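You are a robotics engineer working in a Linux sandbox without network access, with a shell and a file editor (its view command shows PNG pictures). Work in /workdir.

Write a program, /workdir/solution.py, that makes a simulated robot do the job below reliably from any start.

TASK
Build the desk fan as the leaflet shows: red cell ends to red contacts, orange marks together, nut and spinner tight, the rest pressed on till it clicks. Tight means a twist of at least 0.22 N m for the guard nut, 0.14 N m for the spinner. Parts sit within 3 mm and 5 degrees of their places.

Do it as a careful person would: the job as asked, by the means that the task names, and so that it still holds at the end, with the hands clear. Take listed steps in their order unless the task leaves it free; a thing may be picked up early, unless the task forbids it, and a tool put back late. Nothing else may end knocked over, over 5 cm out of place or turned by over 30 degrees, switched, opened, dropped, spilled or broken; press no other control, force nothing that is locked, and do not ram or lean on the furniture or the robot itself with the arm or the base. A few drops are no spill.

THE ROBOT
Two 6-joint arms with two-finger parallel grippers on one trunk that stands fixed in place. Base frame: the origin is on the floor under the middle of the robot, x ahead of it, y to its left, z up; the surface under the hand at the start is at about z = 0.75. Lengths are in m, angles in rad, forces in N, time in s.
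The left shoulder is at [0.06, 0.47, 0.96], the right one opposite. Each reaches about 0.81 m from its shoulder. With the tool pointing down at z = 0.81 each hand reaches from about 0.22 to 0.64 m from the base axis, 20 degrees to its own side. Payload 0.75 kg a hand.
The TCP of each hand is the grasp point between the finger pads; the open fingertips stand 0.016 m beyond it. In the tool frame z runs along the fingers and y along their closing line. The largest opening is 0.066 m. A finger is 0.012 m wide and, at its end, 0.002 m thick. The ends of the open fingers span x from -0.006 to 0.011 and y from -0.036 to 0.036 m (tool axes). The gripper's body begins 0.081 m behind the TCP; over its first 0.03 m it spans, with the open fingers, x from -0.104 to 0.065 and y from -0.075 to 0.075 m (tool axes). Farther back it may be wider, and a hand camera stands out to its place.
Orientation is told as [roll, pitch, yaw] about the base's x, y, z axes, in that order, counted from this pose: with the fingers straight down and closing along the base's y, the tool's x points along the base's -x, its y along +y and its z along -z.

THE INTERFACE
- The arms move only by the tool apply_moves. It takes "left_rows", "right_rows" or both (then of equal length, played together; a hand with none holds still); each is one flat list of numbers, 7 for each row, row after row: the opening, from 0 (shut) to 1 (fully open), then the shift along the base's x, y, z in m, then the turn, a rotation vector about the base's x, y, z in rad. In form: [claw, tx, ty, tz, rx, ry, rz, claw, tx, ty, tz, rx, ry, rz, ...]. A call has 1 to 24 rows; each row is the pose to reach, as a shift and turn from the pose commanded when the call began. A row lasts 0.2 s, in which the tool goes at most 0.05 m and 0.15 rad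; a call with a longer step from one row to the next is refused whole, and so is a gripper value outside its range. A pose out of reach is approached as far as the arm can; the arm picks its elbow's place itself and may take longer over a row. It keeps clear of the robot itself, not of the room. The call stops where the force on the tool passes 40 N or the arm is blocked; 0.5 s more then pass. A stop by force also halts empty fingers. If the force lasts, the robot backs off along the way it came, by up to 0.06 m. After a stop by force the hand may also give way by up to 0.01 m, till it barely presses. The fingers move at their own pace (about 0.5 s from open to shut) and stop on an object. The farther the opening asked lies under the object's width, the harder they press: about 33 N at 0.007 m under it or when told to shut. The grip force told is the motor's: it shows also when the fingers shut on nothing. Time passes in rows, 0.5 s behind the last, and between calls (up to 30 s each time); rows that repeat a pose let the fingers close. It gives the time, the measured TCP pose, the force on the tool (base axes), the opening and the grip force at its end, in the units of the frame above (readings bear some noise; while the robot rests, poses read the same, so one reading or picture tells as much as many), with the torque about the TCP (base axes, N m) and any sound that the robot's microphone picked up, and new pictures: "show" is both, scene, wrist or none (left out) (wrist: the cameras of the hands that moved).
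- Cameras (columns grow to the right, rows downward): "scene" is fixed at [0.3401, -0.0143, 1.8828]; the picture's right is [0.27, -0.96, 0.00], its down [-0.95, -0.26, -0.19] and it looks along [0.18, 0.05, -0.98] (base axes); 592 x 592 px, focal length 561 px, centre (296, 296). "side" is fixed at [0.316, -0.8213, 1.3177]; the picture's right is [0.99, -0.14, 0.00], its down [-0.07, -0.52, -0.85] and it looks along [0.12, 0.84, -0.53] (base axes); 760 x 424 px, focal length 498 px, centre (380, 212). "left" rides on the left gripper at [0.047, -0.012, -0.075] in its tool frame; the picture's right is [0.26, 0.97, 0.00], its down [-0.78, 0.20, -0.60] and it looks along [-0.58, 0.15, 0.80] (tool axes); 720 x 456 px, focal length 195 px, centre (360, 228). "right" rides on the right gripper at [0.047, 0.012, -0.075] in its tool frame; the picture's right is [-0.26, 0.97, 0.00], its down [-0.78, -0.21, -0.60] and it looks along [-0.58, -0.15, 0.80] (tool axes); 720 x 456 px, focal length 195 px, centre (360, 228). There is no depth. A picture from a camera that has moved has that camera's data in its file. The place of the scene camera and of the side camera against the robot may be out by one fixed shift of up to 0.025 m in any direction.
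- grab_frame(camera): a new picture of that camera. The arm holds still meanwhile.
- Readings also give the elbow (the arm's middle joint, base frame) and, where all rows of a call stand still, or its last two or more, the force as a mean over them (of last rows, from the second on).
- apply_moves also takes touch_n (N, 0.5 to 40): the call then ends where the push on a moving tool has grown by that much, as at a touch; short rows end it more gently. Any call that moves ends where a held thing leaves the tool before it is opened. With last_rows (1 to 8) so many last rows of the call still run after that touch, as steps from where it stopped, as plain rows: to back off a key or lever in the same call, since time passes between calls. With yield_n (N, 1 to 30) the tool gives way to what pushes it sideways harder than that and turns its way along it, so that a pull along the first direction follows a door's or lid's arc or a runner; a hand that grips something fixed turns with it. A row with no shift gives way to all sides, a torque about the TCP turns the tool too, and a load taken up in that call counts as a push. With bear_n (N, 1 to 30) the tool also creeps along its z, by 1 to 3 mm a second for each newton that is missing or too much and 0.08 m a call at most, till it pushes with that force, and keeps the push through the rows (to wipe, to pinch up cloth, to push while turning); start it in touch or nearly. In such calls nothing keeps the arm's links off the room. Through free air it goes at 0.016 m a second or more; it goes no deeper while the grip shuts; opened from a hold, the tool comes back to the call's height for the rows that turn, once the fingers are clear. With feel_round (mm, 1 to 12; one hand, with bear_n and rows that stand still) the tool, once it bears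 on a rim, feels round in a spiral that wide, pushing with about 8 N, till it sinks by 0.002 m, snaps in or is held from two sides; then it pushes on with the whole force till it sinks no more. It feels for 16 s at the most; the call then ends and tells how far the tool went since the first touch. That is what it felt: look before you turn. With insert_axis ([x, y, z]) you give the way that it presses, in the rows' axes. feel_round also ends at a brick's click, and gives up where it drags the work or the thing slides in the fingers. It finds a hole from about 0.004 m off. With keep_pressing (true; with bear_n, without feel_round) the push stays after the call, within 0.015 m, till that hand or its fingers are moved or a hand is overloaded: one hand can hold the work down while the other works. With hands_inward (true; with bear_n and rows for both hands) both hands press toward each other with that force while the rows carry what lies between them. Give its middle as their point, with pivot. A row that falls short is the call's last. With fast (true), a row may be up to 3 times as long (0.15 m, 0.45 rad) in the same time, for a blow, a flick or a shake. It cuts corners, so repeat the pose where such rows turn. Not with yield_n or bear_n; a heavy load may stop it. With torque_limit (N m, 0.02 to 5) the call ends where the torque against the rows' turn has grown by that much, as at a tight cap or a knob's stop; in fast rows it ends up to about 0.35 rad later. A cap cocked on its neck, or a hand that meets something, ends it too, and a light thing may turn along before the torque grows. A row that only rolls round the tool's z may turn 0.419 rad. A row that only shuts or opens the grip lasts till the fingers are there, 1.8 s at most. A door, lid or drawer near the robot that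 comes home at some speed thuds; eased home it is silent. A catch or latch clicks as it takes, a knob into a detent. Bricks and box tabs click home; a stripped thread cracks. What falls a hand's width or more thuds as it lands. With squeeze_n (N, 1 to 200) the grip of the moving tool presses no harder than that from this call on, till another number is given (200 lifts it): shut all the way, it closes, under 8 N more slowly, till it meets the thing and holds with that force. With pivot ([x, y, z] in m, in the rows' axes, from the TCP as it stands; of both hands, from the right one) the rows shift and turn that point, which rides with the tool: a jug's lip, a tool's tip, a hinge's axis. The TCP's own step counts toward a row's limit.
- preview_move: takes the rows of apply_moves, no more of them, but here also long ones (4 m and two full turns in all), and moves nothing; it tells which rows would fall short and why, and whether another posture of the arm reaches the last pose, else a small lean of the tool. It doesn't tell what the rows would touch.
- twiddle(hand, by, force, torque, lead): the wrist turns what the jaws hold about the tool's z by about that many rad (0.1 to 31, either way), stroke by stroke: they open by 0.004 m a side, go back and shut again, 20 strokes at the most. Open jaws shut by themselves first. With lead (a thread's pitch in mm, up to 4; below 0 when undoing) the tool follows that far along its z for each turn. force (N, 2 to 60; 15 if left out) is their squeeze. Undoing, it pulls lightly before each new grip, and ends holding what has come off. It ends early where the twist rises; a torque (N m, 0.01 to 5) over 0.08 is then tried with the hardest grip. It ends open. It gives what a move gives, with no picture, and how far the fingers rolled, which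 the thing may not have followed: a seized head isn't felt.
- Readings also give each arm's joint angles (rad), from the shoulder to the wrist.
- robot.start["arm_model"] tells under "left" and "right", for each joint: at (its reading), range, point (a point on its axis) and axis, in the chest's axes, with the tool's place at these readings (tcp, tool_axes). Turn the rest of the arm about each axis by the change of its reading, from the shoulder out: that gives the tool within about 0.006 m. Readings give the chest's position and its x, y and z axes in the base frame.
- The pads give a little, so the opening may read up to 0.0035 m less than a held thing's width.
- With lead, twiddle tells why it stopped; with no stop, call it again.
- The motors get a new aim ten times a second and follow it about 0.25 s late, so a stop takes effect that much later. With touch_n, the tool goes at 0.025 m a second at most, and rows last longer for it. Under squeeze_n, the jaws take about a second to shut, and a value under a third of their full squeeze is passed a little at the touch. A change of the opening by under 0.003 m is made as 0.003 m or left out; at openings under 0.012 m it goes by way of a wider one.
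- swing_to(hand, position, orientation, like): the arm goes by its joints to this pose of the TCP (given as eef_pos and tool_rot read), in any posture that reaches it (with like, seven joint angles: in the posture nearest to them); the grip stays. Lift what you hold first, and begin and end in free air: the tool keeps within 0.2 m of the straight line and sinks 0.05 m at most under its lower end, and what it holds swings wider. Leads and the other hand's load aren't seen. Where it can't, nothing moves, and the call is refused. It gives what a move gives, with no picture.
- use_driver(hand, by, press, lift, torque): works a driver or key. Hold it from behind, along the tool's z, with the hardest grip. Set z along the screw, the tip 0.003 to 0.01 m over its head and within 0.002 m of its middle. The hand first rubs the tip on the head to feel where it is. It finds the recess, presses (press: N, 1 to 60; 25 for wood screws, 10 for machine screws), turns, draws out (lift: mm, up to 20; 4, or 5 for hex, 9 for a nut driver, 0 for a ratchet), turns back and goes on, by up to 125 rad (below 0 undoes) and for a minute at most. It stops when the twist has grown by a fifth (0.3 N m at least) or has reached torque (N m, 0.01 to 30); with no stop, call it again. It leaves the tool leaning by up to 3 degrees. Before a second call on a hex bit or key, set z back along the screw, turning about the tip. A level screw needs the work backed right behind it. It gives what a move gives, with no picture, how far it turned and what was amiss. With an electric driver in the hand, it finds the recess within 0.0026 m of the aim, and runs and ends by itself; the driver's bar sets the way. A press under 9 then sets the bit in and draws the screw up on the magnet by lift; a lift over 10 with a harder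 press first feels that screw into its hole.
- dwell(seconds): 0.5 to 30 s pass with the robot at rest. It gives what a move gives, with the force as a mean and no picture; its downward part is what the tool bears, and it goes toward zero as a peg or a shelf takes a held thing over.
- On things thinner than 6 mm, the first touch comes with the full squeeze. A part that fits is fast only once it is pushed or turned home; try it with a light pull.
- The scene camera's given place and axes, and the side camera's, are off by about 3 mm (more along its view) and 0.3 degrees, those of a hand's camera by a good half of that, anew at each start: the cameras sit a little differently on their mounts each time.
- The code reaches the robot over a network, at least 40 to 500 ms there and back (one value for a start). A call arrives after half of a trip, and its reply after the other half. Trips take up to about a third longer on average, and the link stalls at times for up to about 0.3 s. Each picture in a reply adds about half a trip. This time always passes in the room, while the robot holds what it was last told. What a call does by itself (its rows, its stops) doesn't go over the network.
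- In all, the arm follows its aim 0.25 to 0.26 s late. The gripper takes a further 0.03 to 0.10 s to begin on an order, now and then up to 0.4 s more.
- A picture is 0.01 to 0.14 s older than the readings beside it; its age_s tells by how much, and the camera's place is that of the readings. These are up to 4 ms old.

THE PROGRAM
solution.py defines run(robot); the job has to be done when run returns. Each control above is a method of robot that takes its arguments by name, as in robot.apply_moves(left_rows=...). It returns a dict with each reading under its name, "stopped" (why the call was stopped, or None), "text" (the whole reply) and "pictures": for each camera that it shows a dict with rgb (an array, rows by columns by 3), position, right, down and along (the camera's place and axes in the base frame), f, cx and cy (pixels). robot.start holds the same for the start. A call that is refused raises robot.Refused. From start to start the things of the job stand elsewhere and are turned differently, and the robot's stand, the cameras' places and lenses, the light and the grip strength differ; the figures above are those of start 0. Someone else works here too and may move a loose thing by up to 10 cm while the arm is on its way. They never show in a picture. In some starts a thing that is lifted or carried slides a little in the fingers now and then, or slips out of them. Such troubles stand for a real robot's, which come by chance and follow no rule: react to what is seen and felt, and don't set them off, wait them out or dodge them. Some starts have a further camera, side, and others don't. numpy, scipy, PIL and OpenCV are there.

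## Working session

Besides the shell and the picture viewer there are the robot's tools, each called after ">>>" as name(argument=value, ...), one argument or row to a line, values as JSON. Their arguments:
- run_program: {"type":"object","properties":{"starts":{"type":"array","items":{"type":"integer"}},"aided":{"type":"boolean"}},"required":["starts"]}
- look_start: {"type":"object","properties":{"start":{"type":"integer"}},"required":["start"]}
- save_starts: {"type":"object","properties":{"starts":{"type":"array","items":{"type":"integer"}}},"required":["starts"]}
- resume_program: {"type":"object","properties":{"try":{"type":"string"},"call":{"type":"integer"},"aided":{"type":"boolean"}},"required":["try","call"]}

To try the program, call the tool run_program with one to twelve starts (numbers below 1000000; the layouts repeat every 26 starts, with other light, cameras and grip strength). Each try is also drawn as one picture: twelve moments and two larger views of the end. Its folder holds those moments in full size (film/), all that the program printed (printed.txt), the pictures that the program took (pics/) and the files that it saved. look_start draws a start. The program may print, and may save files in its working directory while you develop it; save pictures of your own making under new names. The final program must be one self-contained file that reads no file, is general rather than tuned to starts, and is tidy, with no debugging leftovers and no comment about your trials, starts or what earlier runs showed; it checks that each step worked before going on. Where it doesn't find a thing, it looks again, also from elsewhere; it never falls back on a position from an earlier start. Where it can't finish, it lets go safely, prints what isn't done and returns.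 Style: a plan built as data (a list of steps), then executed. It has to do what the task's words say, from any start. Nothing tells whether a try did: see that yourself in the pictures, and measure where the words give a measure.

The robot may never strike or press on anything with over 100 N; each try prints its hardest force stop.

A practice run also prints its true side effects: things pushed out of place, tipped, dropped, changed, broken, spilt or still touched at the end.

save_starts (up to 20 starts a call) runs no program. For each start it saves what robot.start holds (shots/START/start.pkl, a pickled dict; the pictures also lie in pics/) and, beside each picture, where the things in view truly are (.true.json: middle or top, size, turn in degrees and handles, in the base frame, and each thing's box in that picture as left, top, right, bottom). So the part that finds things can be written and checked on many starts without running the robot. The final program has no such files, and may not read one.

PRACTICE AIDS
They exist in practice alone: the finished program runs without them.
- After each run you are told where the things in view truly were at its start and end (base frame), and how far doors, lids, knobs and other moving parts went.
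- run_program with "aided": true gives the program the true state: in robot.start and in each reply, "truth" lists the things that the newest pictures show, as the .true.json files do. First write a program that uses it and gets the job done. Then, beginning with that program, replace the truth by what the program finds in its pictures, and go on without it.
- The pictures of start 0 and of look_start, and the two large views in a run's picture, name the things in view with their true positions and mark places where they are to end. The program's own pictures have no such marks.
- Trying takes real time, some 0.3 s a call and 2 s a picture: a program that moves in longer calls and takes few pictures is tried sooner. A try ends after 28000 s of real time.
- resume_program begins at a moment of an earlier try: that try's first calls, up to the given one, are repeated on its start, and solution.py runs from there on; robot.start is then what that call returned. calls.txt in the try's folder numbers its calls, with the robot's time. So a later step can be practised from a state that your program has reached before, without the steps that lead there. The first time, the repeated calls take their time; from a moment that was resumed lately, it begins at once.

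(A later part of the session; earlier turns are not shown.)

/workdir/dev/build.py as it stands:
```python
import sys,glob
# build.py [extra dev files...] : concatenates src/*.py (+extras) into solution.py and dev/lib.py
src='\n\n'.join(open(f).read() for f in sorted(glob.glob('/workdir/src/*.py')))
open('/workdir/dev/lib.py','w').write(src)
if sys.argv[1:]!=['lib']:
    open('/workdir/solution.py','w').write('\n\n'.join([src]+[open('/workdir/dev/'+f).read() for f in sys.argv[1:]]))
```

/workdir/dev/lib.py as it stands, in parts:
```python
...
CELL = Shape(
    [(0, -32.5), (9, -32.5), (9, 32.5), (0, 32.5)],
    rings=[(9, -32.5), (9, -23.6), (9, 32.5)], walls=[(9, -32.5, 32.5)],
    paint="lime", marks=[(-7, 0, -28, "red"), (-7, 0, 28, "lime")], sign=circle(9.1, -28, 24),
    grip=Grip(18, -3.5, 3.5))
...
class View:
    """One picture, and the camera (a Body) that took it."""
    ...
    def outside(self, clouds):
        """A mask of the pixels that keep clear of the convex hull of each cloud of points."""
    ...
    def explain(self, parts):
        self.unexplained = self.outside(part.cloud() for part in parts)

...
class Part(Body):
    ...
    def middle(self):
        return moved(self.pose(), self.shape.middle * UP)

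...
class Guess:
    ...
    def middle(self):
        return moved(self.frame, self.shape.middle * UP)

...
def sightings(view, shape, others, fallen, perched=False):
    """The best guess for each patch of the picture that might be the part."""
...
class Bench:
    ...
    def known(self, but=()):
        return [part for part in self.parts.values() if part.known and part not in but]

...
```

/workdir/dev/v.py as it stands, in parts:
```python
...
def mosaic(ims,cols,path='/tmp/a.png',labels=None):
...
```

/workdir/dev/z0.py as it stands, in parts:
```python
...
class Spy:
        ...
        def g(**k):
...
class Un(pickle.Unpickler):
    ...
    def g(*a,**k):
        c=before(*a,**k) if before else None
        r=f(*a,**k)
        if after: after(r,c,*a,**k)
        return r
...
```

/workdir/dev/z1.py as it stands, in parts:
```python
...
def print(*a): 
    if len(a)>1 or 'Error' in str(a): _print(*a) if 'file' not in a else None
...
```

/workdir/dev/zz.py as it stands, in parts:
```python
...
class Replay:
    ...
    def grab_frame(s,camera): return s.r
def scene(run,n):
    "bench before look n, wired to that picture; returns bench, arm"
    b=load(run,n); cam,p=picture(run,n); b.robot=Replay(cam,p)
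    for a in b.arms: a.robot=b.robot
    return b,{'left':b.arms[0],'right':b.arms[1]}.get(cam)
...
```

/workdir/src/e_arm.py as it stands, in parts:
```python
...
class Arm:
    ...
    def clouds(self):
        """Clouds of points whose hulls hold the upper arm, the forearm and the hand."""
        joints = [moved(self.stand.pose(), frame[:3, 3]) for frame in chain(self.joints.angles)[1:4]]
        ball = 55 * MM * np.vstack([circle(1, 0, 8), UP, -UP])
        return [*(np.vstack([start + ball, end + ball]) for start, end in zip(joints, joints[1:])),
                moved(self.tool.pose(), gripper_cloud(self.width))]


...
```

View /tmp/a.png

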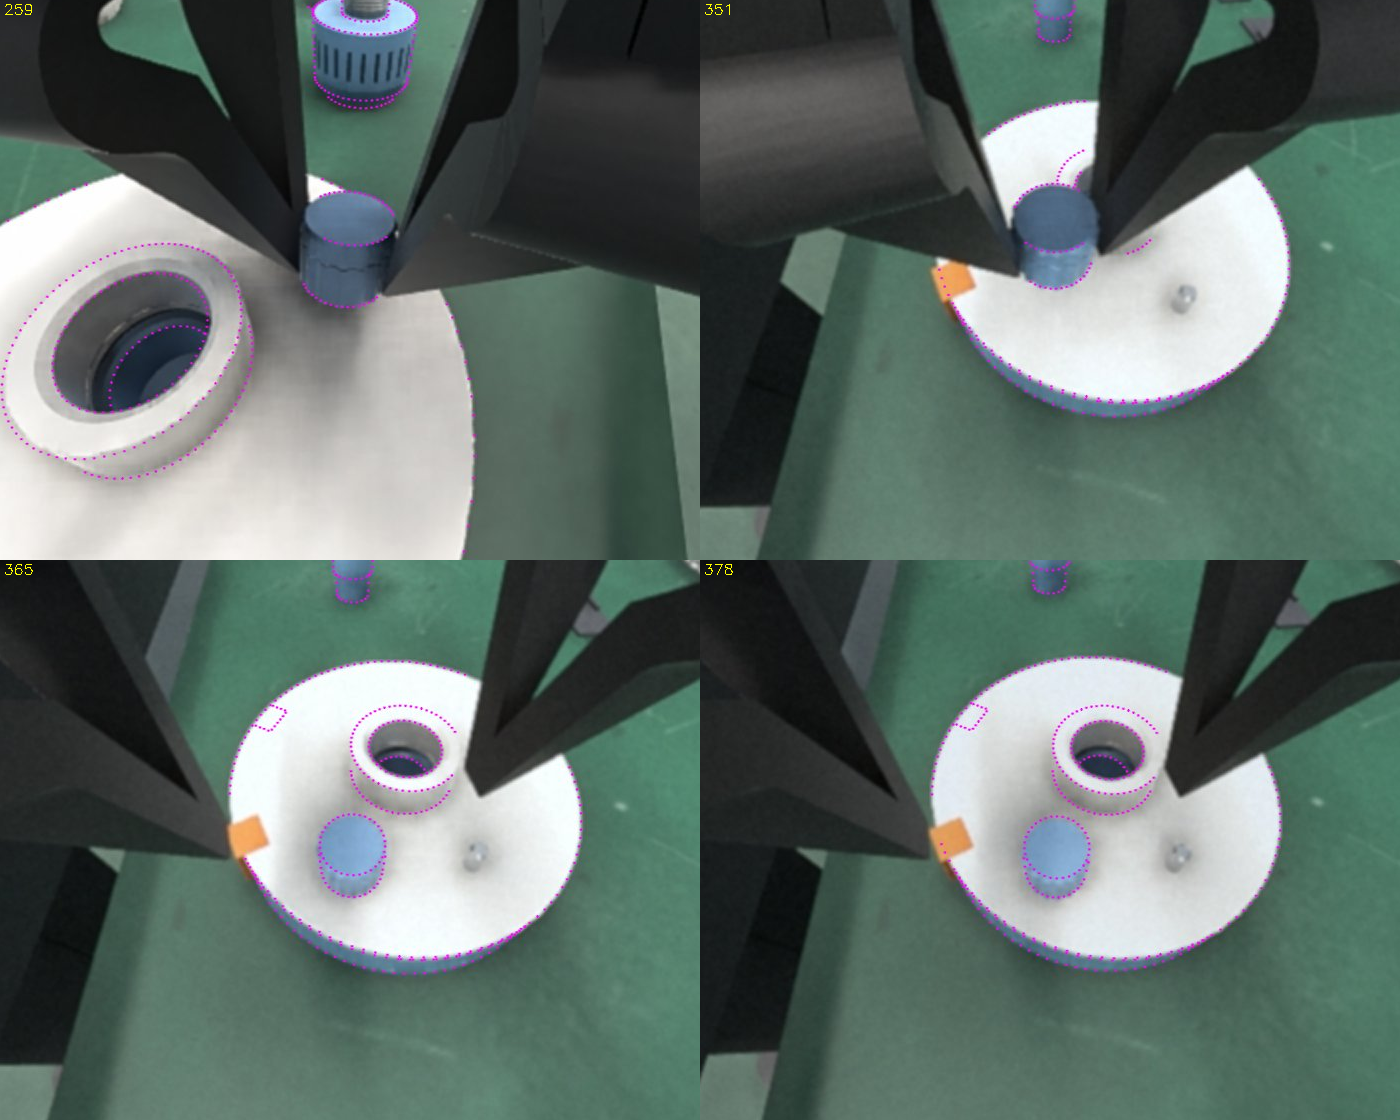

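View /workdir/runs/045_start165/film.png

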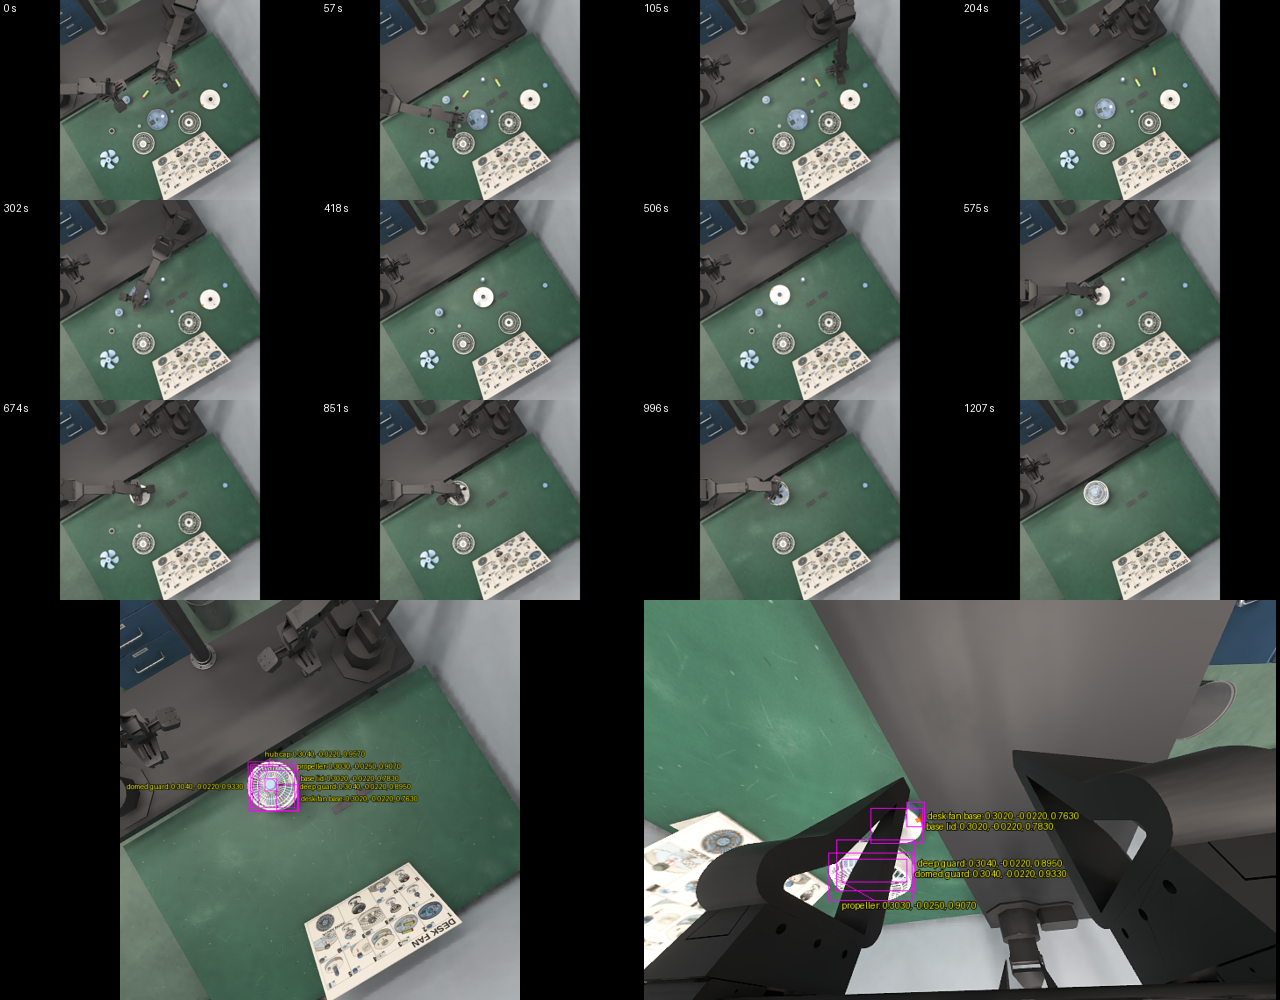

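```bash
cd /workdir && grep -n "grab_frame" runs/045_start170/log.txt | awk -F: '{print $2}' | awk '$1>=152 && $1<=178 {print $1,$4}' | tr '\n' ';'; dev/M 045_start170 f157 f160 f166 f162
```

```text
156 camera=scene;157 camera=scene;159 camera=left;161 camera=left;163 camera=left;165 camera=left;169 camera=right;171 camera=right;173 camera=right;175 camera=right;178 camera=right;[ WARN:0@0.045] global loadsave.cpp:275 findDecoder imread_('/workdir/runs/045_start170/v0160.jpg'): can't open/read file: check file path/integrity
Traceback (most recent call last):
  File "/workdir/dev/M", line 7, in <module>
    im=cv2.imread(f"{d}/v{int(n.lstrip('f')):04d}.jpg")[...,::-1]
       ~~~~~~~~~~~~~~~~~~~~~~~~~~~~~~~~~~~~~~~~~~~~~~~~^^^^^^^^^^
TypeError: 'NoneType' object is not subscriptable
```

```bash
cd /workdir && cat src/b_shapes.py
```

```text
# ---------------------------------------------------------------- shapes of the parts

@dataclass(frozen=True)
class Grip:
    """Where the fingertips go on a part, in mm.

    width: between them; low: their height on the part if they come from its top;
    high: the same if they come from its foot; aside: how far off its axis, for a rim.
    """
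    width: float
    low: float
    high: float = 0.0
    aside: float = 0.0

    def holds(self, tilts, depth=5):
        """Poses of the tool in the part's frame, all round it, at these tilts (degrees) from its axis."""
        frames, rolls = [], spins(180 if max(tilts) > 90 else 360)
        for tilt in tilts:
            height = np.interp(tilt, [0, 50, 130, 180], [self.low, self.low + 3.5, self.high - 3.5, self.high])
            for aside in {self.aside, -self.aside}:
                tips = np.array([depth * np.sin(tilt * DEG), aside, height]) * MM
                frames.extend(pose(tips, (0, np.pi - tilt * DEG, 0)) @ rolls @ inverse(FINGERTIPS))
        return (spins(10)[:, None] @ np.array(frames)).reshape(-1, 4, 4)


class Shape:
    """A part as a solid of revolution about z. Measures are given in mm.

    profile: corners (r, z) of its section; rings: circles (r, z) that show as
    edges; walls: cylinders (r, from z, to z) whose outlines show; lines: further
    edges, as polylines; lumps: balls (x, y, z, r) that stand out of the section;
    paint: its main colour; marks: places (x, y, z, colour) that tell it from others;
    sign: points on the red or orange patch that tells which way round it is;
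    period: after how many degrees of turning it looks the same again.
    """

    MARGIN = 60

    def __init__(self, profile, rings, grip, walls=(), lines=(), lumps=(), paint="pale", marks=(), sign=(), period=1):
        self.paint, self.marks, self.period, self.grip = paint, marks, period, grip
        self.sign = np.reshape(sign, (-1, 3)) * MM
        self.profile = np.array(profile, float) * MM
        self.rings = np.reshape(rings, (-1, 2)) * MM
        self.walls = np.reshape(walls, (-1, 3)) * MM
        self.bars = np.reshape([pair for line in lines for pair in zip(line, line[1:])], (-1, 2, 3)) * MM
        self.lumps = np.reshape(lumps, (-1, 4)) * MM
        self.radius, self.top = self.profile.max(0)
        self.foot = self.profile[:, 1].min()
        self.small = self.radius < 30 * MM
        self.extent = length(self.profile).max()
        corners = np.round((self.profile - [0, self.foot]) / MM).astype(np.int32) + [0, self.MARGIN]
        air = np.ones(tuple(corners.max(0)[::-1] + self.MARGIN), np.uint8)
        cv2.fillPoly(air, [corners], 0)
        self.gaps = cv2.distanceTransform(air, cv2.DIST_L2, 5) * MM
        self.cloud = np.vstack([circle(r, z, 8 + int(r / (3 * MM))) for r, z in self.profile])
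        z, r = np.nonzero(air == 0)
        random = np.random.default_rng(0)
        some, angle = random.choice(len(r), 150, p=r / r.sum()), random.uniform(0, 2 * np.pi, 150)
        r, z = r[some] * MM, (z[some] - self.MARGIN) * MM + self.foot
        self.filling = np.c_[r * np.cos(angle), r * np.sin(angle), z]
        self.middle = z.mean()

    def resting(self, x, y, tilt=0.0, direction=0.0):
        """The part's pose on the table, with its middle over (x, y) and its axis tilted toward the direction."""
        height = np.max(self.profile @ [np.sin(tilt), -np.cos(tilt)]) + self.middle * np.cos(tilt)
        return pose((x, y, TABLE + height), direction * UP) @ about_y(tilt) @ along_z(-self.middle)

    def gap(self, points):
        """How far points are from the part, up to MARGIN."""
        row = np.clip((points[..., 2] - self.foot) / MM + self.MARGIN + 0.5, 0, self.gaps.shape[0] - 1)
        column = np.minimum(np.hypot(points[..., 0], points[..., 1]) / MM + 0.5, self.gaps.shape[1] - 1)
        gap = self.gaps[row.astype(int), column.astype(int)]
        for lump in self.lumps:
            gap = np.minimum(gap, length(points - lump[:3]) - lump[3])
        return gap

    def hides(self, points, eye):
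        """Which of the points lie behind the part as seen from the eye."""
        distance = length(eye - points)[:, None]
        ray = (eye - points) / distance
        (r0, z0), (r1, z1) = self.profile.T, np.roll(self.profile, -1, 0).T
        rise = np.where(abs(z1 - z0) < 1e-6, 1e-6, z1 - z0)
        slope = (r1 - r0) / rise
        radius, growth = r0 + slope * (points[:, 2:] - z0), slope * ray[:, 2:]
        a = (ray[:, :2] ** 2).sum(1, keepdims=True) - growth ** 2
        b = (points[:, :2] * ray[:, :2]).sum(1, keepdims=True) - radius * growth
        c = (points[:, :2] ** 2).sum(1, keepdims=True) - radius ** 2
        square = b * b - a * c
        hidden = np.zeros(len(points), bool)
        for sign in (-1, 1):
            way = (sign * np.sqrt(np.maximum(square, 0)) - b) / (a + 1e-18)
            share = (points[:, 2:] + way * ray[:, 2:] - z0) / rise
            hidden |= ((square > 0) & (way > 0.4 * MM) & (way < distance) & (share >= 0) & (share <= 1)).any(1)
        return hidden

    def edges(self, eye, pitch):
        """Points about `pitch` apart on the edges that the eye sees, and the edges' directions."""
        points, directions = [], []
        for r, z in self.rings:
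            points.append(circle(r, z, int(np.clip(2 * np.pi * r / pitch, 12, 120))))
            directions.append(np.cross(UP, points[-1]))
        aside = length(eye[:2])
        for r, low, high in self.walls:
            if aside < 1.1 * r:
                continue
            count = int(max(1, (high - low) / pitch * aside / length(eye - low * UP)))
            heights = low + (high - low) * (np.arange(count) + 0.5) / count
            for angle in heading(eye) + np.array([-1, 1]) * np.arccos(r / aside):
                points.append(np.outer(heights, UP) + [r * np.cos(angle), r * np.sin(angle), 0])
                directions.append(np.tile(UP, (count, 1)))
        for start, end in self.bars:
            count = int(max(1, length(end - start) / pitch))
            points.append(start + np.outer((np.arange(count) + 0.5) / count, end - start))
            directions.append(np.tile(end - start, (count, 1)))
        points, directions = np.vstack(points), np.vstack(directions)
        seen = ~self.hides(points, eye)
        return points[seen], directions[seen]


def rectangle(x0, x1, y0, y1, z):
    return [(x0, y0, z), (x1, y0, z), (x1, y1, z), (x0, y1, z), (x0, y0, z)]


def hoop(radius, z, x, y):
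    return circle(radius, z, 16, x, y)[[*range(16), 0]]


BLADE = np.array([(20.7, -7.3, 4.1), (36.1, -13.8, 3.2), (47.8, -16.4, 2.6), (56, -13.8, 2.9), (62.7, -6.1, 4),
                  (65.9, 9.3, 6.6), (60.9, 26.9, 10.1), (52.4, 35.4, 12.8), (46, 34.5, 14.1), (34.8, 18.8, 13.7),
                  (26, 11.1, 13)])

BASE = Shape(
    [(0, 0), (68, 0), (70, 2), (70, 26), (68, 26), (67, 25), (67, 5), (16, 5), (16, 24), (13, 24), (12, 23),
     (12, 5), (0, 5)],
    rings=[(70, 26), (67, 25), (67, 5), (16, 5), (16, 24), (12, 23), (70, 2)],
    walls=[(70, 2, 26), (16, 5, 24)],
    lines=[rectangle(23.5, 58.5, -17.3, 17.3, 7), hoop(11, 17, -42, 0)],
    lumps=[(x, y, 16, 6) for x in (-35, 35) for y in (-43, 43)],
    paint="blue", marks=[(-35, -38, 20, "red"), (-35, 38, 20, "red"), (0, -71.5, 25, "red"), (-42, 0, 17, "pale"),
                         (50, -10, 7, "green"), (32, 10, 7, "green")],
    period=360, grip=Grip(3, 9, 16, 68.5))
CELL = Shape(
    [(0, -32.5), (9, -32.5), (9, 32.5), (0, 32.5)],
    rings=[(9, -32.5), (9, -23.6), (9, 32.5)], walls=[(9, -32.5, 32.5)],
    paint="lime", marks=[(-7, 0, -28, "red"), (-7, 0, 28, "lime")], sign=circle(9.1, -28, 24),
    grip=Grip(18, -3.5, 3.5))
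LID = Shape(
    [(14, 0), (66, 0), (66, 6), (70, 6), (70, 10), (21, 10), (21, 26), (15.5, 26), (14, 24.4)],
    rings=[(70, 10), (70, 6), (14, 24.4), (21, 26), (21, 10)],
    lines=[[(-7, -69, 10.5), (-7, -60, 10.5), (7, -60, 10.5), (7, -69, 10.5)]],
    lumps=[(46, 0, 16, 4)],
    marks=[(-3, -66, 10.5, "red"), (3, -66, 10.5, "red")], sign=circle(3, 10.5, 8, 0, -64.5),
    period=360, grip=Grip(42, 13, 20))
WHEEL = Shape(
    [(0, 0), (10.7, 0), (10.7, 16), (10.2, 18), (0, 18)],
    rings=[(10.7, 0), (10.2, 18), (3.5, 0)], walls=[(10.7, 0, 16)],
    paint="blue", grip=Grip(21.6, 4, 14))
COLUMN = Shape(
    [(0, 0), (10.5, 0), (12, 1.8), (12, 21), (14.2, 21), (14.2, 73), (13, 74), (9, 74), (9, 84.6), (7.5, 86), (0, 86)],
    rings=[(14.2, 73), (9, 84.6), (12, 1.8), (9, 74), (14.2, 21), (14.2, 60), (14.2, 56.4)],
    walls=[(12, 2, 20), (14.2, 21, 73), (9, 74, 84)],
    paint="blue", marks=[(0, 0, 83, "pale")], grip=Grip(28.4, 47, 45))
POD = Shape(
    [(0, 0), (22, 0), (27, 8), (27, 44), (12, 44), (12, 61), (10, 63.5), (4, 63.5), (4, 99), (2, 101), (0, 101)],
    rings=[(9.5, 0), (22, 0), (27, 44), (12, 44), (27, 8), (12, 61), (4, 99)],
    walls=[(27, 8, 44), (12, 44, 61), (4, 64, 99)],
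    paint="blue", marks=[(x, y, 58, "pale") for x in (-5, 5) for y in (-5, 5)], grip=Grip(54, 22, 30))
GUARD = Shape(
    [(12.2, 0), (58, 0), (75, 22), (75, 44), (73, 44), (72, 43), (72, 22), (57, 3), (12.2, 3)],
    rings=[(75, 44), (72, 43), (72, 22), (75, 22), (12.2, 3), (28, 3)], walls=[(75, 22, 44)],
    marks=[(0, 0, 2, "green")], grip=Grip(3, 26, 33, 73.5))
NUT = Shape(
    [(12.2, 0), (19.5, 0), (19.5, 16), (12.2, 16)],
    rings=[(12.2, 0), (19.5, 0), (19.5, 16), (12.2, 16)], walls=[(19.5, 0, 16)],
    grip=Grip(39, 4, 12))
PROPELLER = Shape(
    [(4, 0), (66, 1), (66, 2), (18, 2), (18, 23), (4, 23)],
    rings=[(18, 23), (4, 23)],
    lines=[moved(about_z(72 * DEG * k), BLADE) for k in range(5)],
    paint="any", period=72, grip=Grip(36, 14.5, 21))
SPINNER = Shape(
    [(0, 0), (13.7, 0), (13.7, 12.6), (12, 16), (0, 16)],
    rings=[(13.7, 0), (13.7, 12.6), (12, 16), (4.3, 0)], walls=[(13.7, 0, 12.6)],
    grip=Grip(27.4, 3.5, 11.5))
DOME = Shape(
    [(69, 0), (70, 0), (71.5, 2), (71.5, 6.5), (75, 6.5), (75, 14.2), (69, 14.2), (22, 30), (22, 42), (13, 42),
     (12, 41), (12, 34.5), (0, 34.5), (0, 28), (22, 28), (69, 12)],
    rings=[(75, 6.5), (75, 14.2), (69, 14.2), (22, 42), (12, 41), (12, 34.5), (71.5, 2), (22, 30)],
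    walls=[(75, 6.5, 14.2)],
    marks=[(0, 0, 38, "pale")], grip=Grip(44, 32.5, 39))
CAP = Shape(
    [(0, 0), (10.5, 0), (12, 1.5), (12, 7.5), (17, 7.5), (17, 15.3), (14, 18), (0, 18)],
    rings=[(12, 1.5), (17, 7.5), (17, 15.3), (14, 18)], walls=[(17, 7.5, 15.3)],
    paint="blue", grip=Grip(34, 8.5, 14.5))

FINGERTIPS = pose((2 * MM, 0, 16 * MM))

# One finger in the tool frame, with y counted from the face of its pad: the edges that
# locate a hand's camera, and the convex pieces that cover the finger in its pictures.
FINGER_EDGES = np.array([[(5.61, 0.14, 16.4), (-1.14, -0.01, 16.0)], [(-2.46, 0.23, 14.63), (-24.12, 6.17, -46.61)],
                         [(7.87, 2.6, 16.17), (15.84, 18.16, -21.94)], [(10.61, 6.26, -43.9), (17.89, 7.17, -51.58)],
                         [(13.3, 7.81, -55.52), (4.39, 7.48, -55.66)]]) * MM
FINGER_PIECES = [np.array(piece) * MM for piece in (
    [(7, 0, 17), (7.5, 2.6, 17), (-2.7, 0, 17), (-2.7, 2.6, 17), (-29.5, 7.5, -52), (17, 20, -27), (18.3, 8, -58)],
    [(15, 19, -20), (18.8, 6.5, -39), (25, 8, -50), (24, 30, -42), (27, 32, -52), (18.3, 9, -60), (22, 32, -62)],
    [(-29.5, 7.5, -52), (18.3, 8, -58), (20, 32, -62), (18, 12, -78), (-30, 12, -80), (18, 34, -78)])]
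RAIL = np.array([(x, y, z) for x in (-40, 22) for y in (-80, 80) for z in (-74, -84)]) * MM


def box_points(xs, ys, zs, pitch):
    """Points on the faces of a box whose ranges are given in mm."""
    grid = np.stack(np.meshgrid(*(np.linspace(a, b, 2 + int((b - a) / pitch)) for a, b in (xs, ys, zs))), -1)
    grid = grid.reshape(-1, 3)
    return grid[((grid == grid.min(0)) | (grid == grid.max(0))).any(1)] * MM


FINGER_CLOUD = np.array([(x, y, 16 - back) for back in (0, 5, 10, 17, 25, 35, 45, 57, 70, 85)
                         for x in (-3 - 0.36 * back, 2 - 0.08 * back, 7.5 + 0.22 * back)
                         for y in (0.09 * back, 2.5 + 0.41 * back)]) * MM
HAND_BOXES = [((-60, 35), (-78, 78), (-125, -73)), ((-130, 68), (-40, 40), (-125, -73))]
HAND_CORNERS = np.vstack([box_points(*box, np.inf) for box in HAND_BOXES])
HAND_CLOUD = np.vstack([*(box_points(*box, 15) for box in HAND_BOXES), box_points((-45, 45), (-45, 45), (-240, -150), 30)])


def gripper_cloud(opening):
    finger = FINGER_CLOUD + [0, opening / 2, 0]
    return np.vstack([finger, finger * [1, -1, 1], HAND_CLOUD])
```

```bash
cd /workdir && dev/M 045_start170 f157 f159 f165 f163
```

```text
(no output)
```

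View /tmp/a.png

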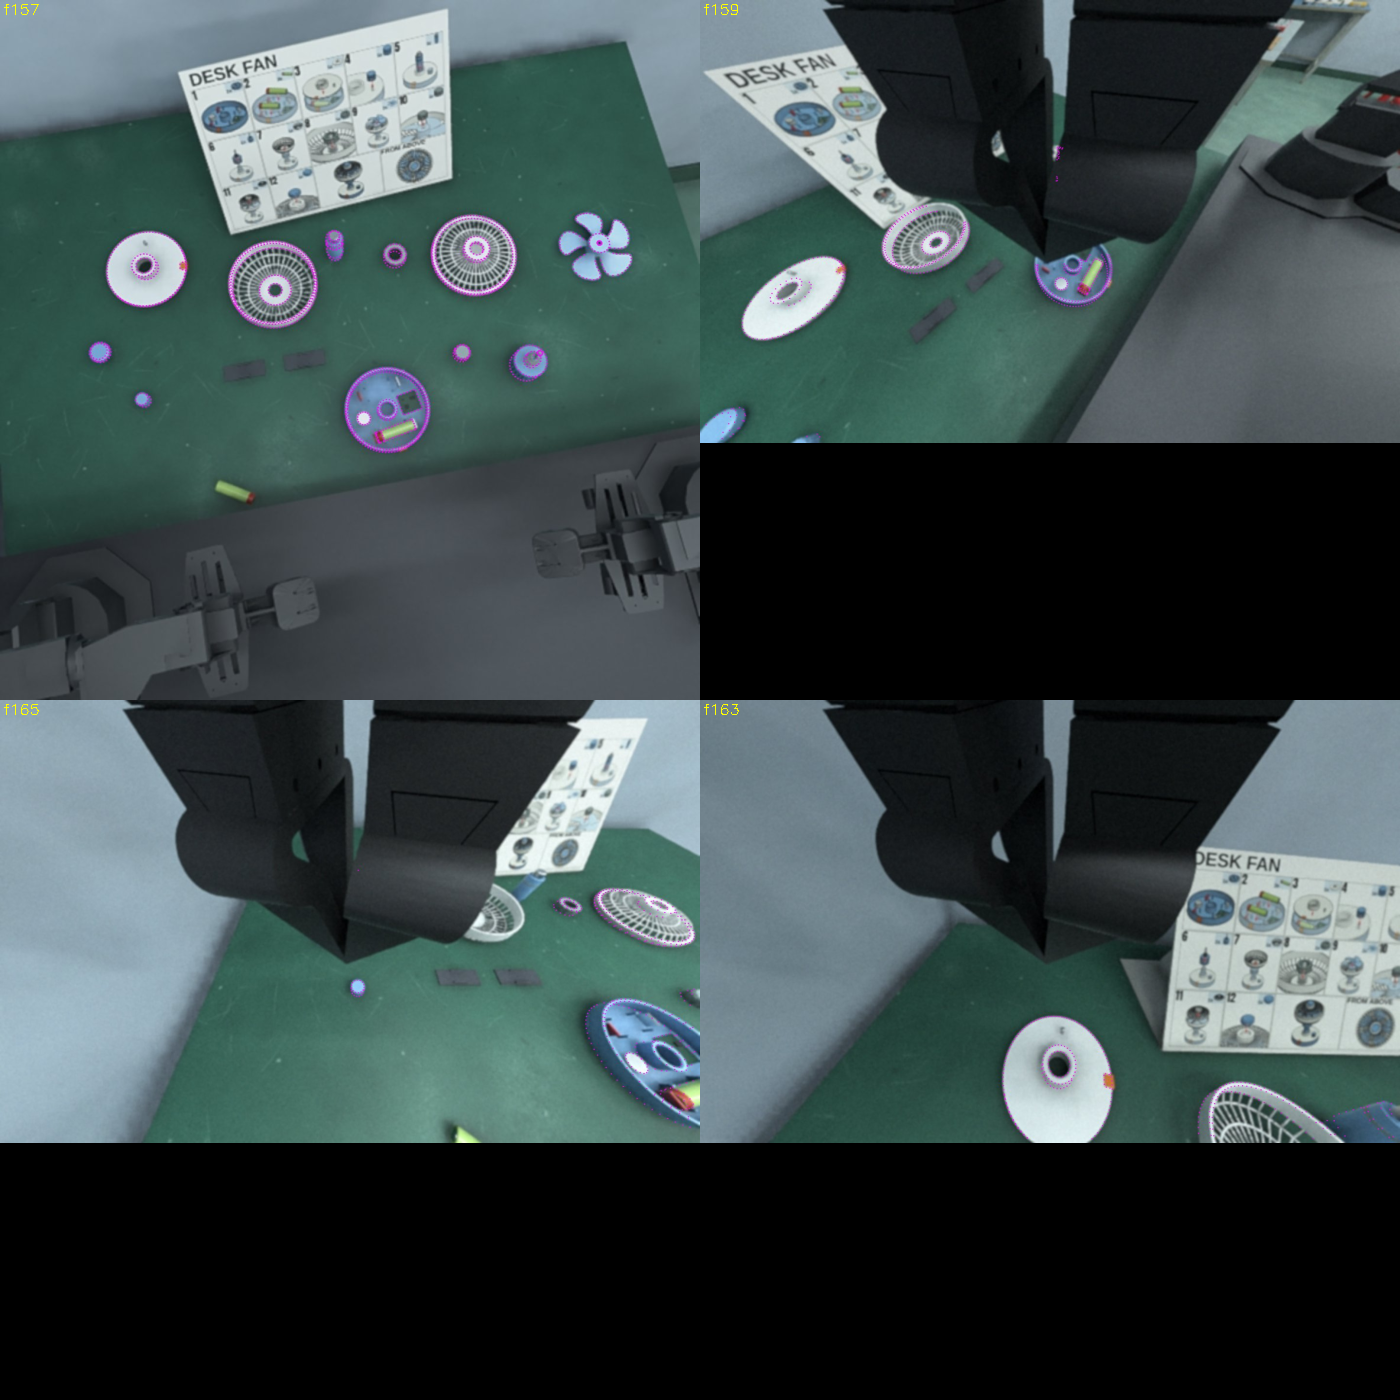

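```bash
cd /workdir && python dev/build.py z0.py >/dev/null; cd dev && cat > t28.py <<'E'
from zz import *
b,_=scene('045_start170',157)
view=View(b.robot.grab_frame(camera='scene')['pictures']['scene'],b.camera)
view.open*=view.outside(c for a in b.arms for c in a.clouds())
im=np.clip(view.image*(0.4+0.6*view.open[...,None]),0,255).astype(np.uint8)
view.explain(b.known())
print([(g.middle()*1e3,round(g.score,2)) for g in sightings(view,CELL,b.known(),True)])
mosaic([im],1)
E
python t28.py; cd ..; cat src/e_arm.py
```

```text
[(array([223.4, 253.8, 759. ]), np.float32(0.56)), (array([270.5, -26.9, 783. ]), np.float32(0.34)), (array([264.5, -40.5, 783. ]), np.float32(0.21)), (array([927.3,  62. , 759. ]), np.float32(0.02))]
# ---------------------------------------------------------------- the arms

LINKS = (0.0, 0.3059, 0.3, 0.0, 0.0, 0.2)
AXES = np.eye(3)[[2, 1, 1, 2, 1, 2]]
JOINTS_FROM = np.array([-2.9, -1.5, 0.25, -1.2, 0.2, -2.8])
JOINTS_TO = np.array([2.9, 1.39, 2.7, 1.2, 2.12, 2.8])


def chain(angles):
    """The frames at the end of each link, counted from the shoulder."""
    frames = [np.eye(4)]
    for axis, angle, link in zip(AXES, angles, LINKS):
        step = pose(turn=axis * angle)
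        step[:3, 3] = step[:3, 2] * link
        frames.append(frames[-1] @ step)
    return frames


def joint_angles(tools):
    """The angles that give these poses of the tool, counted from the shoulder, or come nearest to them."""
    upper, fore = LINKS[1:3]
    x, y, z, place = np.moveaxis(tools[..., :3, :], -1, 0)
    wrist = place - LINKS[5] * z
    waist = heading(wrist)
    elbow = np.arccos(np.clip((length(wrist) ** 2 - upper ** 2 - fore ** 2) / (2 * upper * fore), -1, 1))
    lift = (np.arctan2(length(wrist[..., :2]), wrist[..., 2])
            - np.arctan2(fore * np.sin(elbow), upper + fore * np.cos(elbow)))
    aside = np.stack([-np.sin(waist), np.cos(waist), 0 * waist], -1)
    along = np.cross(aside, UP) * np.sin(lift + elbow)[..., None] + UP * np.cos(lift + elbow)[..., None]
    twist = np.arctan2((z * aside).sum(-1), (z * np.cross(aside, along)).sum(-1))
    bend = np.arccos(np.clip((z * along).sum(-1), -1, 1))
    roll = np.arctan2((y * along).sum(-1), -(x * along).sum(-1))
    return np.stack([waist, lift, elbow, twist, bend, roll], -1)


def levers_of(angles):
    """How far the elbow, the wrist and the tool stand out from the joint before each."""
    return np.take(LINKS, [1, 2, 5]) * np.sin(np.cumsum(angles[[1, 2, 4]]))


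def sag_of(angles):
    """How far each joint hangs beyond its command under the arm's weight."""
    upper, fore, hand = levers_of(angles)
    return np.array([0, 2.6 * (upper + fore) + 0.5 * hand - 0.15, 0.42 + 0.6 * hand, 0, 1.6 * hand, 0]) * DEG


def play_of(angles):
    """How far each joint's command has to lead to overcome its friction."""
    return np.array([0.14, 0.28 + 1.17 * levers_of(angles)[:2].sum(), 0.42, 0.2, 0.28, 0.15]) * DEG


def give_of(angles):
    """How far each joint's command has to lead for the tool to press straight down with 1 N."""
    upper, fore, hand = levers_of(angles)
    return np.array([0, 0.3 * (upper + fore + hand), 0.27 * (fore + hand), 0, 1.5 * hand, 0]) * DEG


class Joints(Body):
    """The links of an arm. Its six unknown numbers are the errors of the joints' readings."""

    def __init__(self, belief, parent):
        super().__init__(belief, parent, pose(), np.array([0.7, 0.7, 0.7, 2, 2, 2]) * DEG)
        self.angles, self.errors = np.zeros(6), np.zeros(6)

    def nudge(self, change):
        self.errors = self.errors + change
        self.local = chain(self.angles + self.errors)[-1]

    def own_jacobian(self):
        frames = self.parent.pose() @ np.array(chain(self.angles + self.errors)[:-1])
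        axes = np.einsum("nij,nj->ni", frames[:, :3, :3], AXES)
        return np.c_[np.cross(frames[:, :3, 3], axes), axes].T


class Arm:
    """One arm. Poses given to it and taken from it are true poses in the room, as far as they are known."""

    SLACK = spread(0.4, 0.15)

    def __init__(self, robot, belief, hand):
        self.robot, self.hand = robot, hand
        self.side = 1 if hand == "left" else -1
        self.senses = np.where(AXES[:, 2], -self.side, 1)
        self.shoulder = np.add(robot.start["arm_model"][hand]["point"][1], robot.start["chest position"])
        self.stand = Body(belief, None, pose(self.shoulder), spread(8, 0.4))
        self.joints = Joints(belief, self.stand)
        self.tool = Body(belief, self.joints, pose(), self.SLACK)
        self.opening = FULL_OPENING
        self.load, self.load_width = None, 0.0
        self.sounds = []
        self.note(robot.start)
        self.mount = inverse(self.tool.pose()) @ View.told_pose(robot.start["pictures"][hand])
        self.camera = Body(belief, self.tool, self.mount, spread(2.2, 0.2))
        self.last_look = self.tool.pose()
        self.command = self.joints.angles - sag_of(self.joints.angles)
        self.trim = np.zeros(6)

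    def note(self, reply):
        self.reply = reply
        self.sounds += re.findall("snap|click|pop|crack", str(reply.get("heard")))
        self.width = reply[self.hand + "_gripper_width"]
        turn = Rotation.from_euler("xyz", reply[self.hand + "_tool_rot"]).as_matrix()
        self.note_pose(pose(reply[self.hand + "_eef_pos"], turn) @ about_y(np.pi))

    def moved_by(self, reply, command):
        """Takes note of a move's outcome. Tells whether it ran to its end."""
        self.note(reply)
        self.command = self.joints.angles if reply["stopped"] else command
        if self.load and (self.width < self.load_width - 4 * MM or "left the tool" in str(reply["stopped"])):
            self.load_width = 0.0
            raise Trouble(f"the {self.load.name} slipped in the {self.hand} hand")
        return not reply["stopped"]

    def note_pose(self, told):
        self.joints.angles = joint_angles(pose(-self.shoulder) @ told)
        self.joints.nudge(0)

    def angles_for(self, goal):
        """What the joints read when the tool is truly at the goal."""
        return joint_angles(inverse(self.stand.pose()) @ goal @ inverse(self.tool.local)) - self.joints.errors

    def strain(self, goals):
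        """How awkward these poses are for the arm; infinite where it can't work."""
        angles = self.angles_for(raised(goals, 20 * MM))
        _, _, elbow, twist, bend, roll = np.moveaxis(abs(angles), -1, 0)
        strain = (5 * ramp(elbow, 1, 0.2) ** 2 + twist ** 2 + 1.5 * ramp(bend, 0.6, 0.2) ** 2 + 0.1 * roll ** 2
                  + 2 * ramp(roll, 2, 3) + 1.5 * np.arccos(np.clip(-goals[..., 2, 2], -1, 1)))
        over_table = (goals[..., 2, :3] @ HAND_CORNERS.T).min(-1) + goals[..., 2, 3] - TABLE
        fits = ((angles > JOINTS_FROM) & (angles < JOINTS_TO)).all(-1) & (over_table > 5 * MM)
        return np.where(fits, strain + 2 * ramp(over_table, 9 * MM, 5 * MM), np.inf)

    def rest_command(self, angles):
        """The command under which the joints rest at these angles."""
        return angles - sag_of(angles) + self.trim

    def swing(self, command):
        """Gives the command as an absolute pose, which is more exact than rows are."""
        frame = pose(self.shoulder) @ chain(command)[-1] @ about_y(np.pi)
        reply = self.robot.swing_to(hand=self.hand, position=frame[:3, 3].tolist(),
                                    orientation=Rotation.from_matrix(frame[:3, :3]).as_euler("xyz").tolist(),
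                                    like=np.insert(command * self.senses, 2, 0).tolist())
        return self.moved_by(reply, command)

    def swing_joints(self, angles):
        return self.swing(self.rest_command(angles) + np.sign(angles - self.joints.angles) * play_of(angles))

    def send(self, commands, **options):
        """Plays one row for each set of joint commands, with the present opening."""
        for first in range(0, len(commands), 24):
            start, batch = chain(self.command)[-1], commands[first:first + 24]
            rows = [(self.opening / FULL_OPENING, *difference(start, chain(command)[-1])) for command in batch]
            reply = self.robot.apply_moves(**{self.hand + "_rows": np.ravel(rows).round(7).tolist()}, **options)
            if not self.moved_by(reply, batch[-1]):
                return False
        return True

    def steer(self, waypoints, **options):
        """Moves through these joint angles, with each joint's command leading by its play."""
        angles, commands = self.joints.angles, [self.command]
        lead = self.command - self.rest_command(angles)
        for wanted in waypoints:
            play = play_of(wanted)
            lead = np.clip(np.clip(lead, -play, play) + 5 * (wanted - angles), -play, play)
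            angles, start, end = wanted, commands[-1], self.rest_command(wanted) + lead
            step = difference(chain(start)[-1], chain(end)[-1])
            bending = abs(end[2] - start[2]) / (0.11 * max(min(end[2], start[2]), 0.15))
            count = 1 + int(max(length(step[:3]) / 0.045, length(step[3:]) / 0.14, bending))
            commands += list(np.linspace(start, end, count + 1)[1:])
        return self.send(commands[1:], **options)

    def follow(self, goals, **options):
        return self.steer([self.angles_for(goal) for goal in goals], **options)

    def settle(self, goal, within=2.5 * MM):
        """Comes down on the goal with every joint sliding the way that it will go on, so that no play is left."""
        wanted = self.angles_for(goal)
        onward = self.angles_for(raised(goal, -5 * MM)) - wanted
        way = np.where(onward < 0, -1, 1)
        stride = way * np.maximum(abs(onward), np.array([0.2, 0.7, 0.6, 0.4, 0.5, 0.3]) * DEG)
        lead = way * play_of(wanted)
        for _ in range(3):
            self.swing_joints(wanted - 2 * stride)
            self.swing(self.rest_command(wanted - stride) + lead)
            self.trim = np.clip(self.trim + 0.8 * (wanted - stride - self.joints.angles), -DEG, DEG)
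            self.swing(self.rest_command(wanted) + lead)
            if length(self.tool.place()[:2] - goal[:2, 3]) < within:
                break

    def sink_to(self, height):
        """Goes on straight down till the tool is at this height, or rests on something."""
        for _ in range(2):
            depth = self.tool.place()[2] - height
            if depth > 1.2 * MM:
                self.swing(joint_angles(raised(chain(self.command)[-1], -depth)))

    def bear(self, force):
        """Presses straight down with the force where the tool stands, keeping the wrist's twist."""
        angles = self.joints.angles
        self.swing(np.r_[(self.rest_command(angles) + (force + 3) * give_of(angles))[:5], self.command[5]])

    def points_down(self):
        return angle_between(self.tool.pose()[:3, 2], -UP) < 12 * DEG

    def push(self):
        return self.reply[self.hand + "_force"][2]

    def clicked(self):
        return self.sounds[-1:] in (["snap"], ["click"])

    def press(self, goal, force):
        """Aims at the goal and beyond it, so as to press straight down with the force."""
        wanted = self.angles_for(goal)
        end = self.rest_command(wanted) + (force + 3) * give_of(wanted)
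        return self.send([*np.linspace(self.command, end, 6)[1:], end])

    def relax(self):
        """Takes all push off the tool where it stands."""
        return self.send(np.linspace(self.command, self.rest_command(self.joints.angles), 4)[1:])

    def set_opening(self, opening, **options):
        self.opening = min(opening, FULL_OPENING)
        return self.send([self.command], **options)

    def view(self):
        """A picture of the hand's camera, with the gripper left out."""
        picture = self.robot.grab_frame(camera=self.hand)["pictures"][self.hand]
        self.note_pose(View.told_pose(picture) @ inverse(self.mount))
        view = View(picture, self.camera)
        step = difference(self.last_look, self.tool.pose())
        kept = 0.95 * np.exp(-length(step[:3]) / 0.15 - length(step[3:]))
        self.tool.nudge((kept - 1) * difference(pose(), self.tool.local))
        self.tool.scale_doubt(kept)
        self.last_look = self.tool.pose()
        self.tool.loosen(self.last_look, self.SLACK * np.sqrt(1 - kept ** 2))
        fingers = [(piece + [0, self.width / 2, 0]) * [1, side, 1] for side in (-1, 1) for piece in FINGER_PIECES]
        view.open *= view.outside(moved(self.last_look, piece) for piece in [RAIL, *fingers])
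        return view

    def clouds(self):
        """Clouds of points whose hulls hold the upper arm, the forearm and the hand."""
        joints = [moved(self.stand.pose(), frame[:3, 3]) for frame in chain(self.joints.angles)[1:4]]
        ball = 55 * MM * np.vstack([circle(1, 0, 8), UP, -UP])
        return [*(np.vstack([start + ball, end + ball]) for start, end in zip(joints, joints[1:])),
                moved(self.tool.pose(), gripper_cloud(self.width))]


class Fingers:
    """The open fingers of an arm, in the guise of a part: their edges tell how its camera sits."""

    def __init__(self, arm):
        edges = [(FINGER_EDGES + [0, arm.width / 2, 0]) * [1, side, 1] for side in (-1, 1)]
        self.shape = Shape([(0, -200), (1, -200), (0, -201)], rings=[], grip=None, lines=np.vstack(edges) / MM)
        self.pose, self.jacobian = arm.tool.pose, arm.tool.jacobian
```

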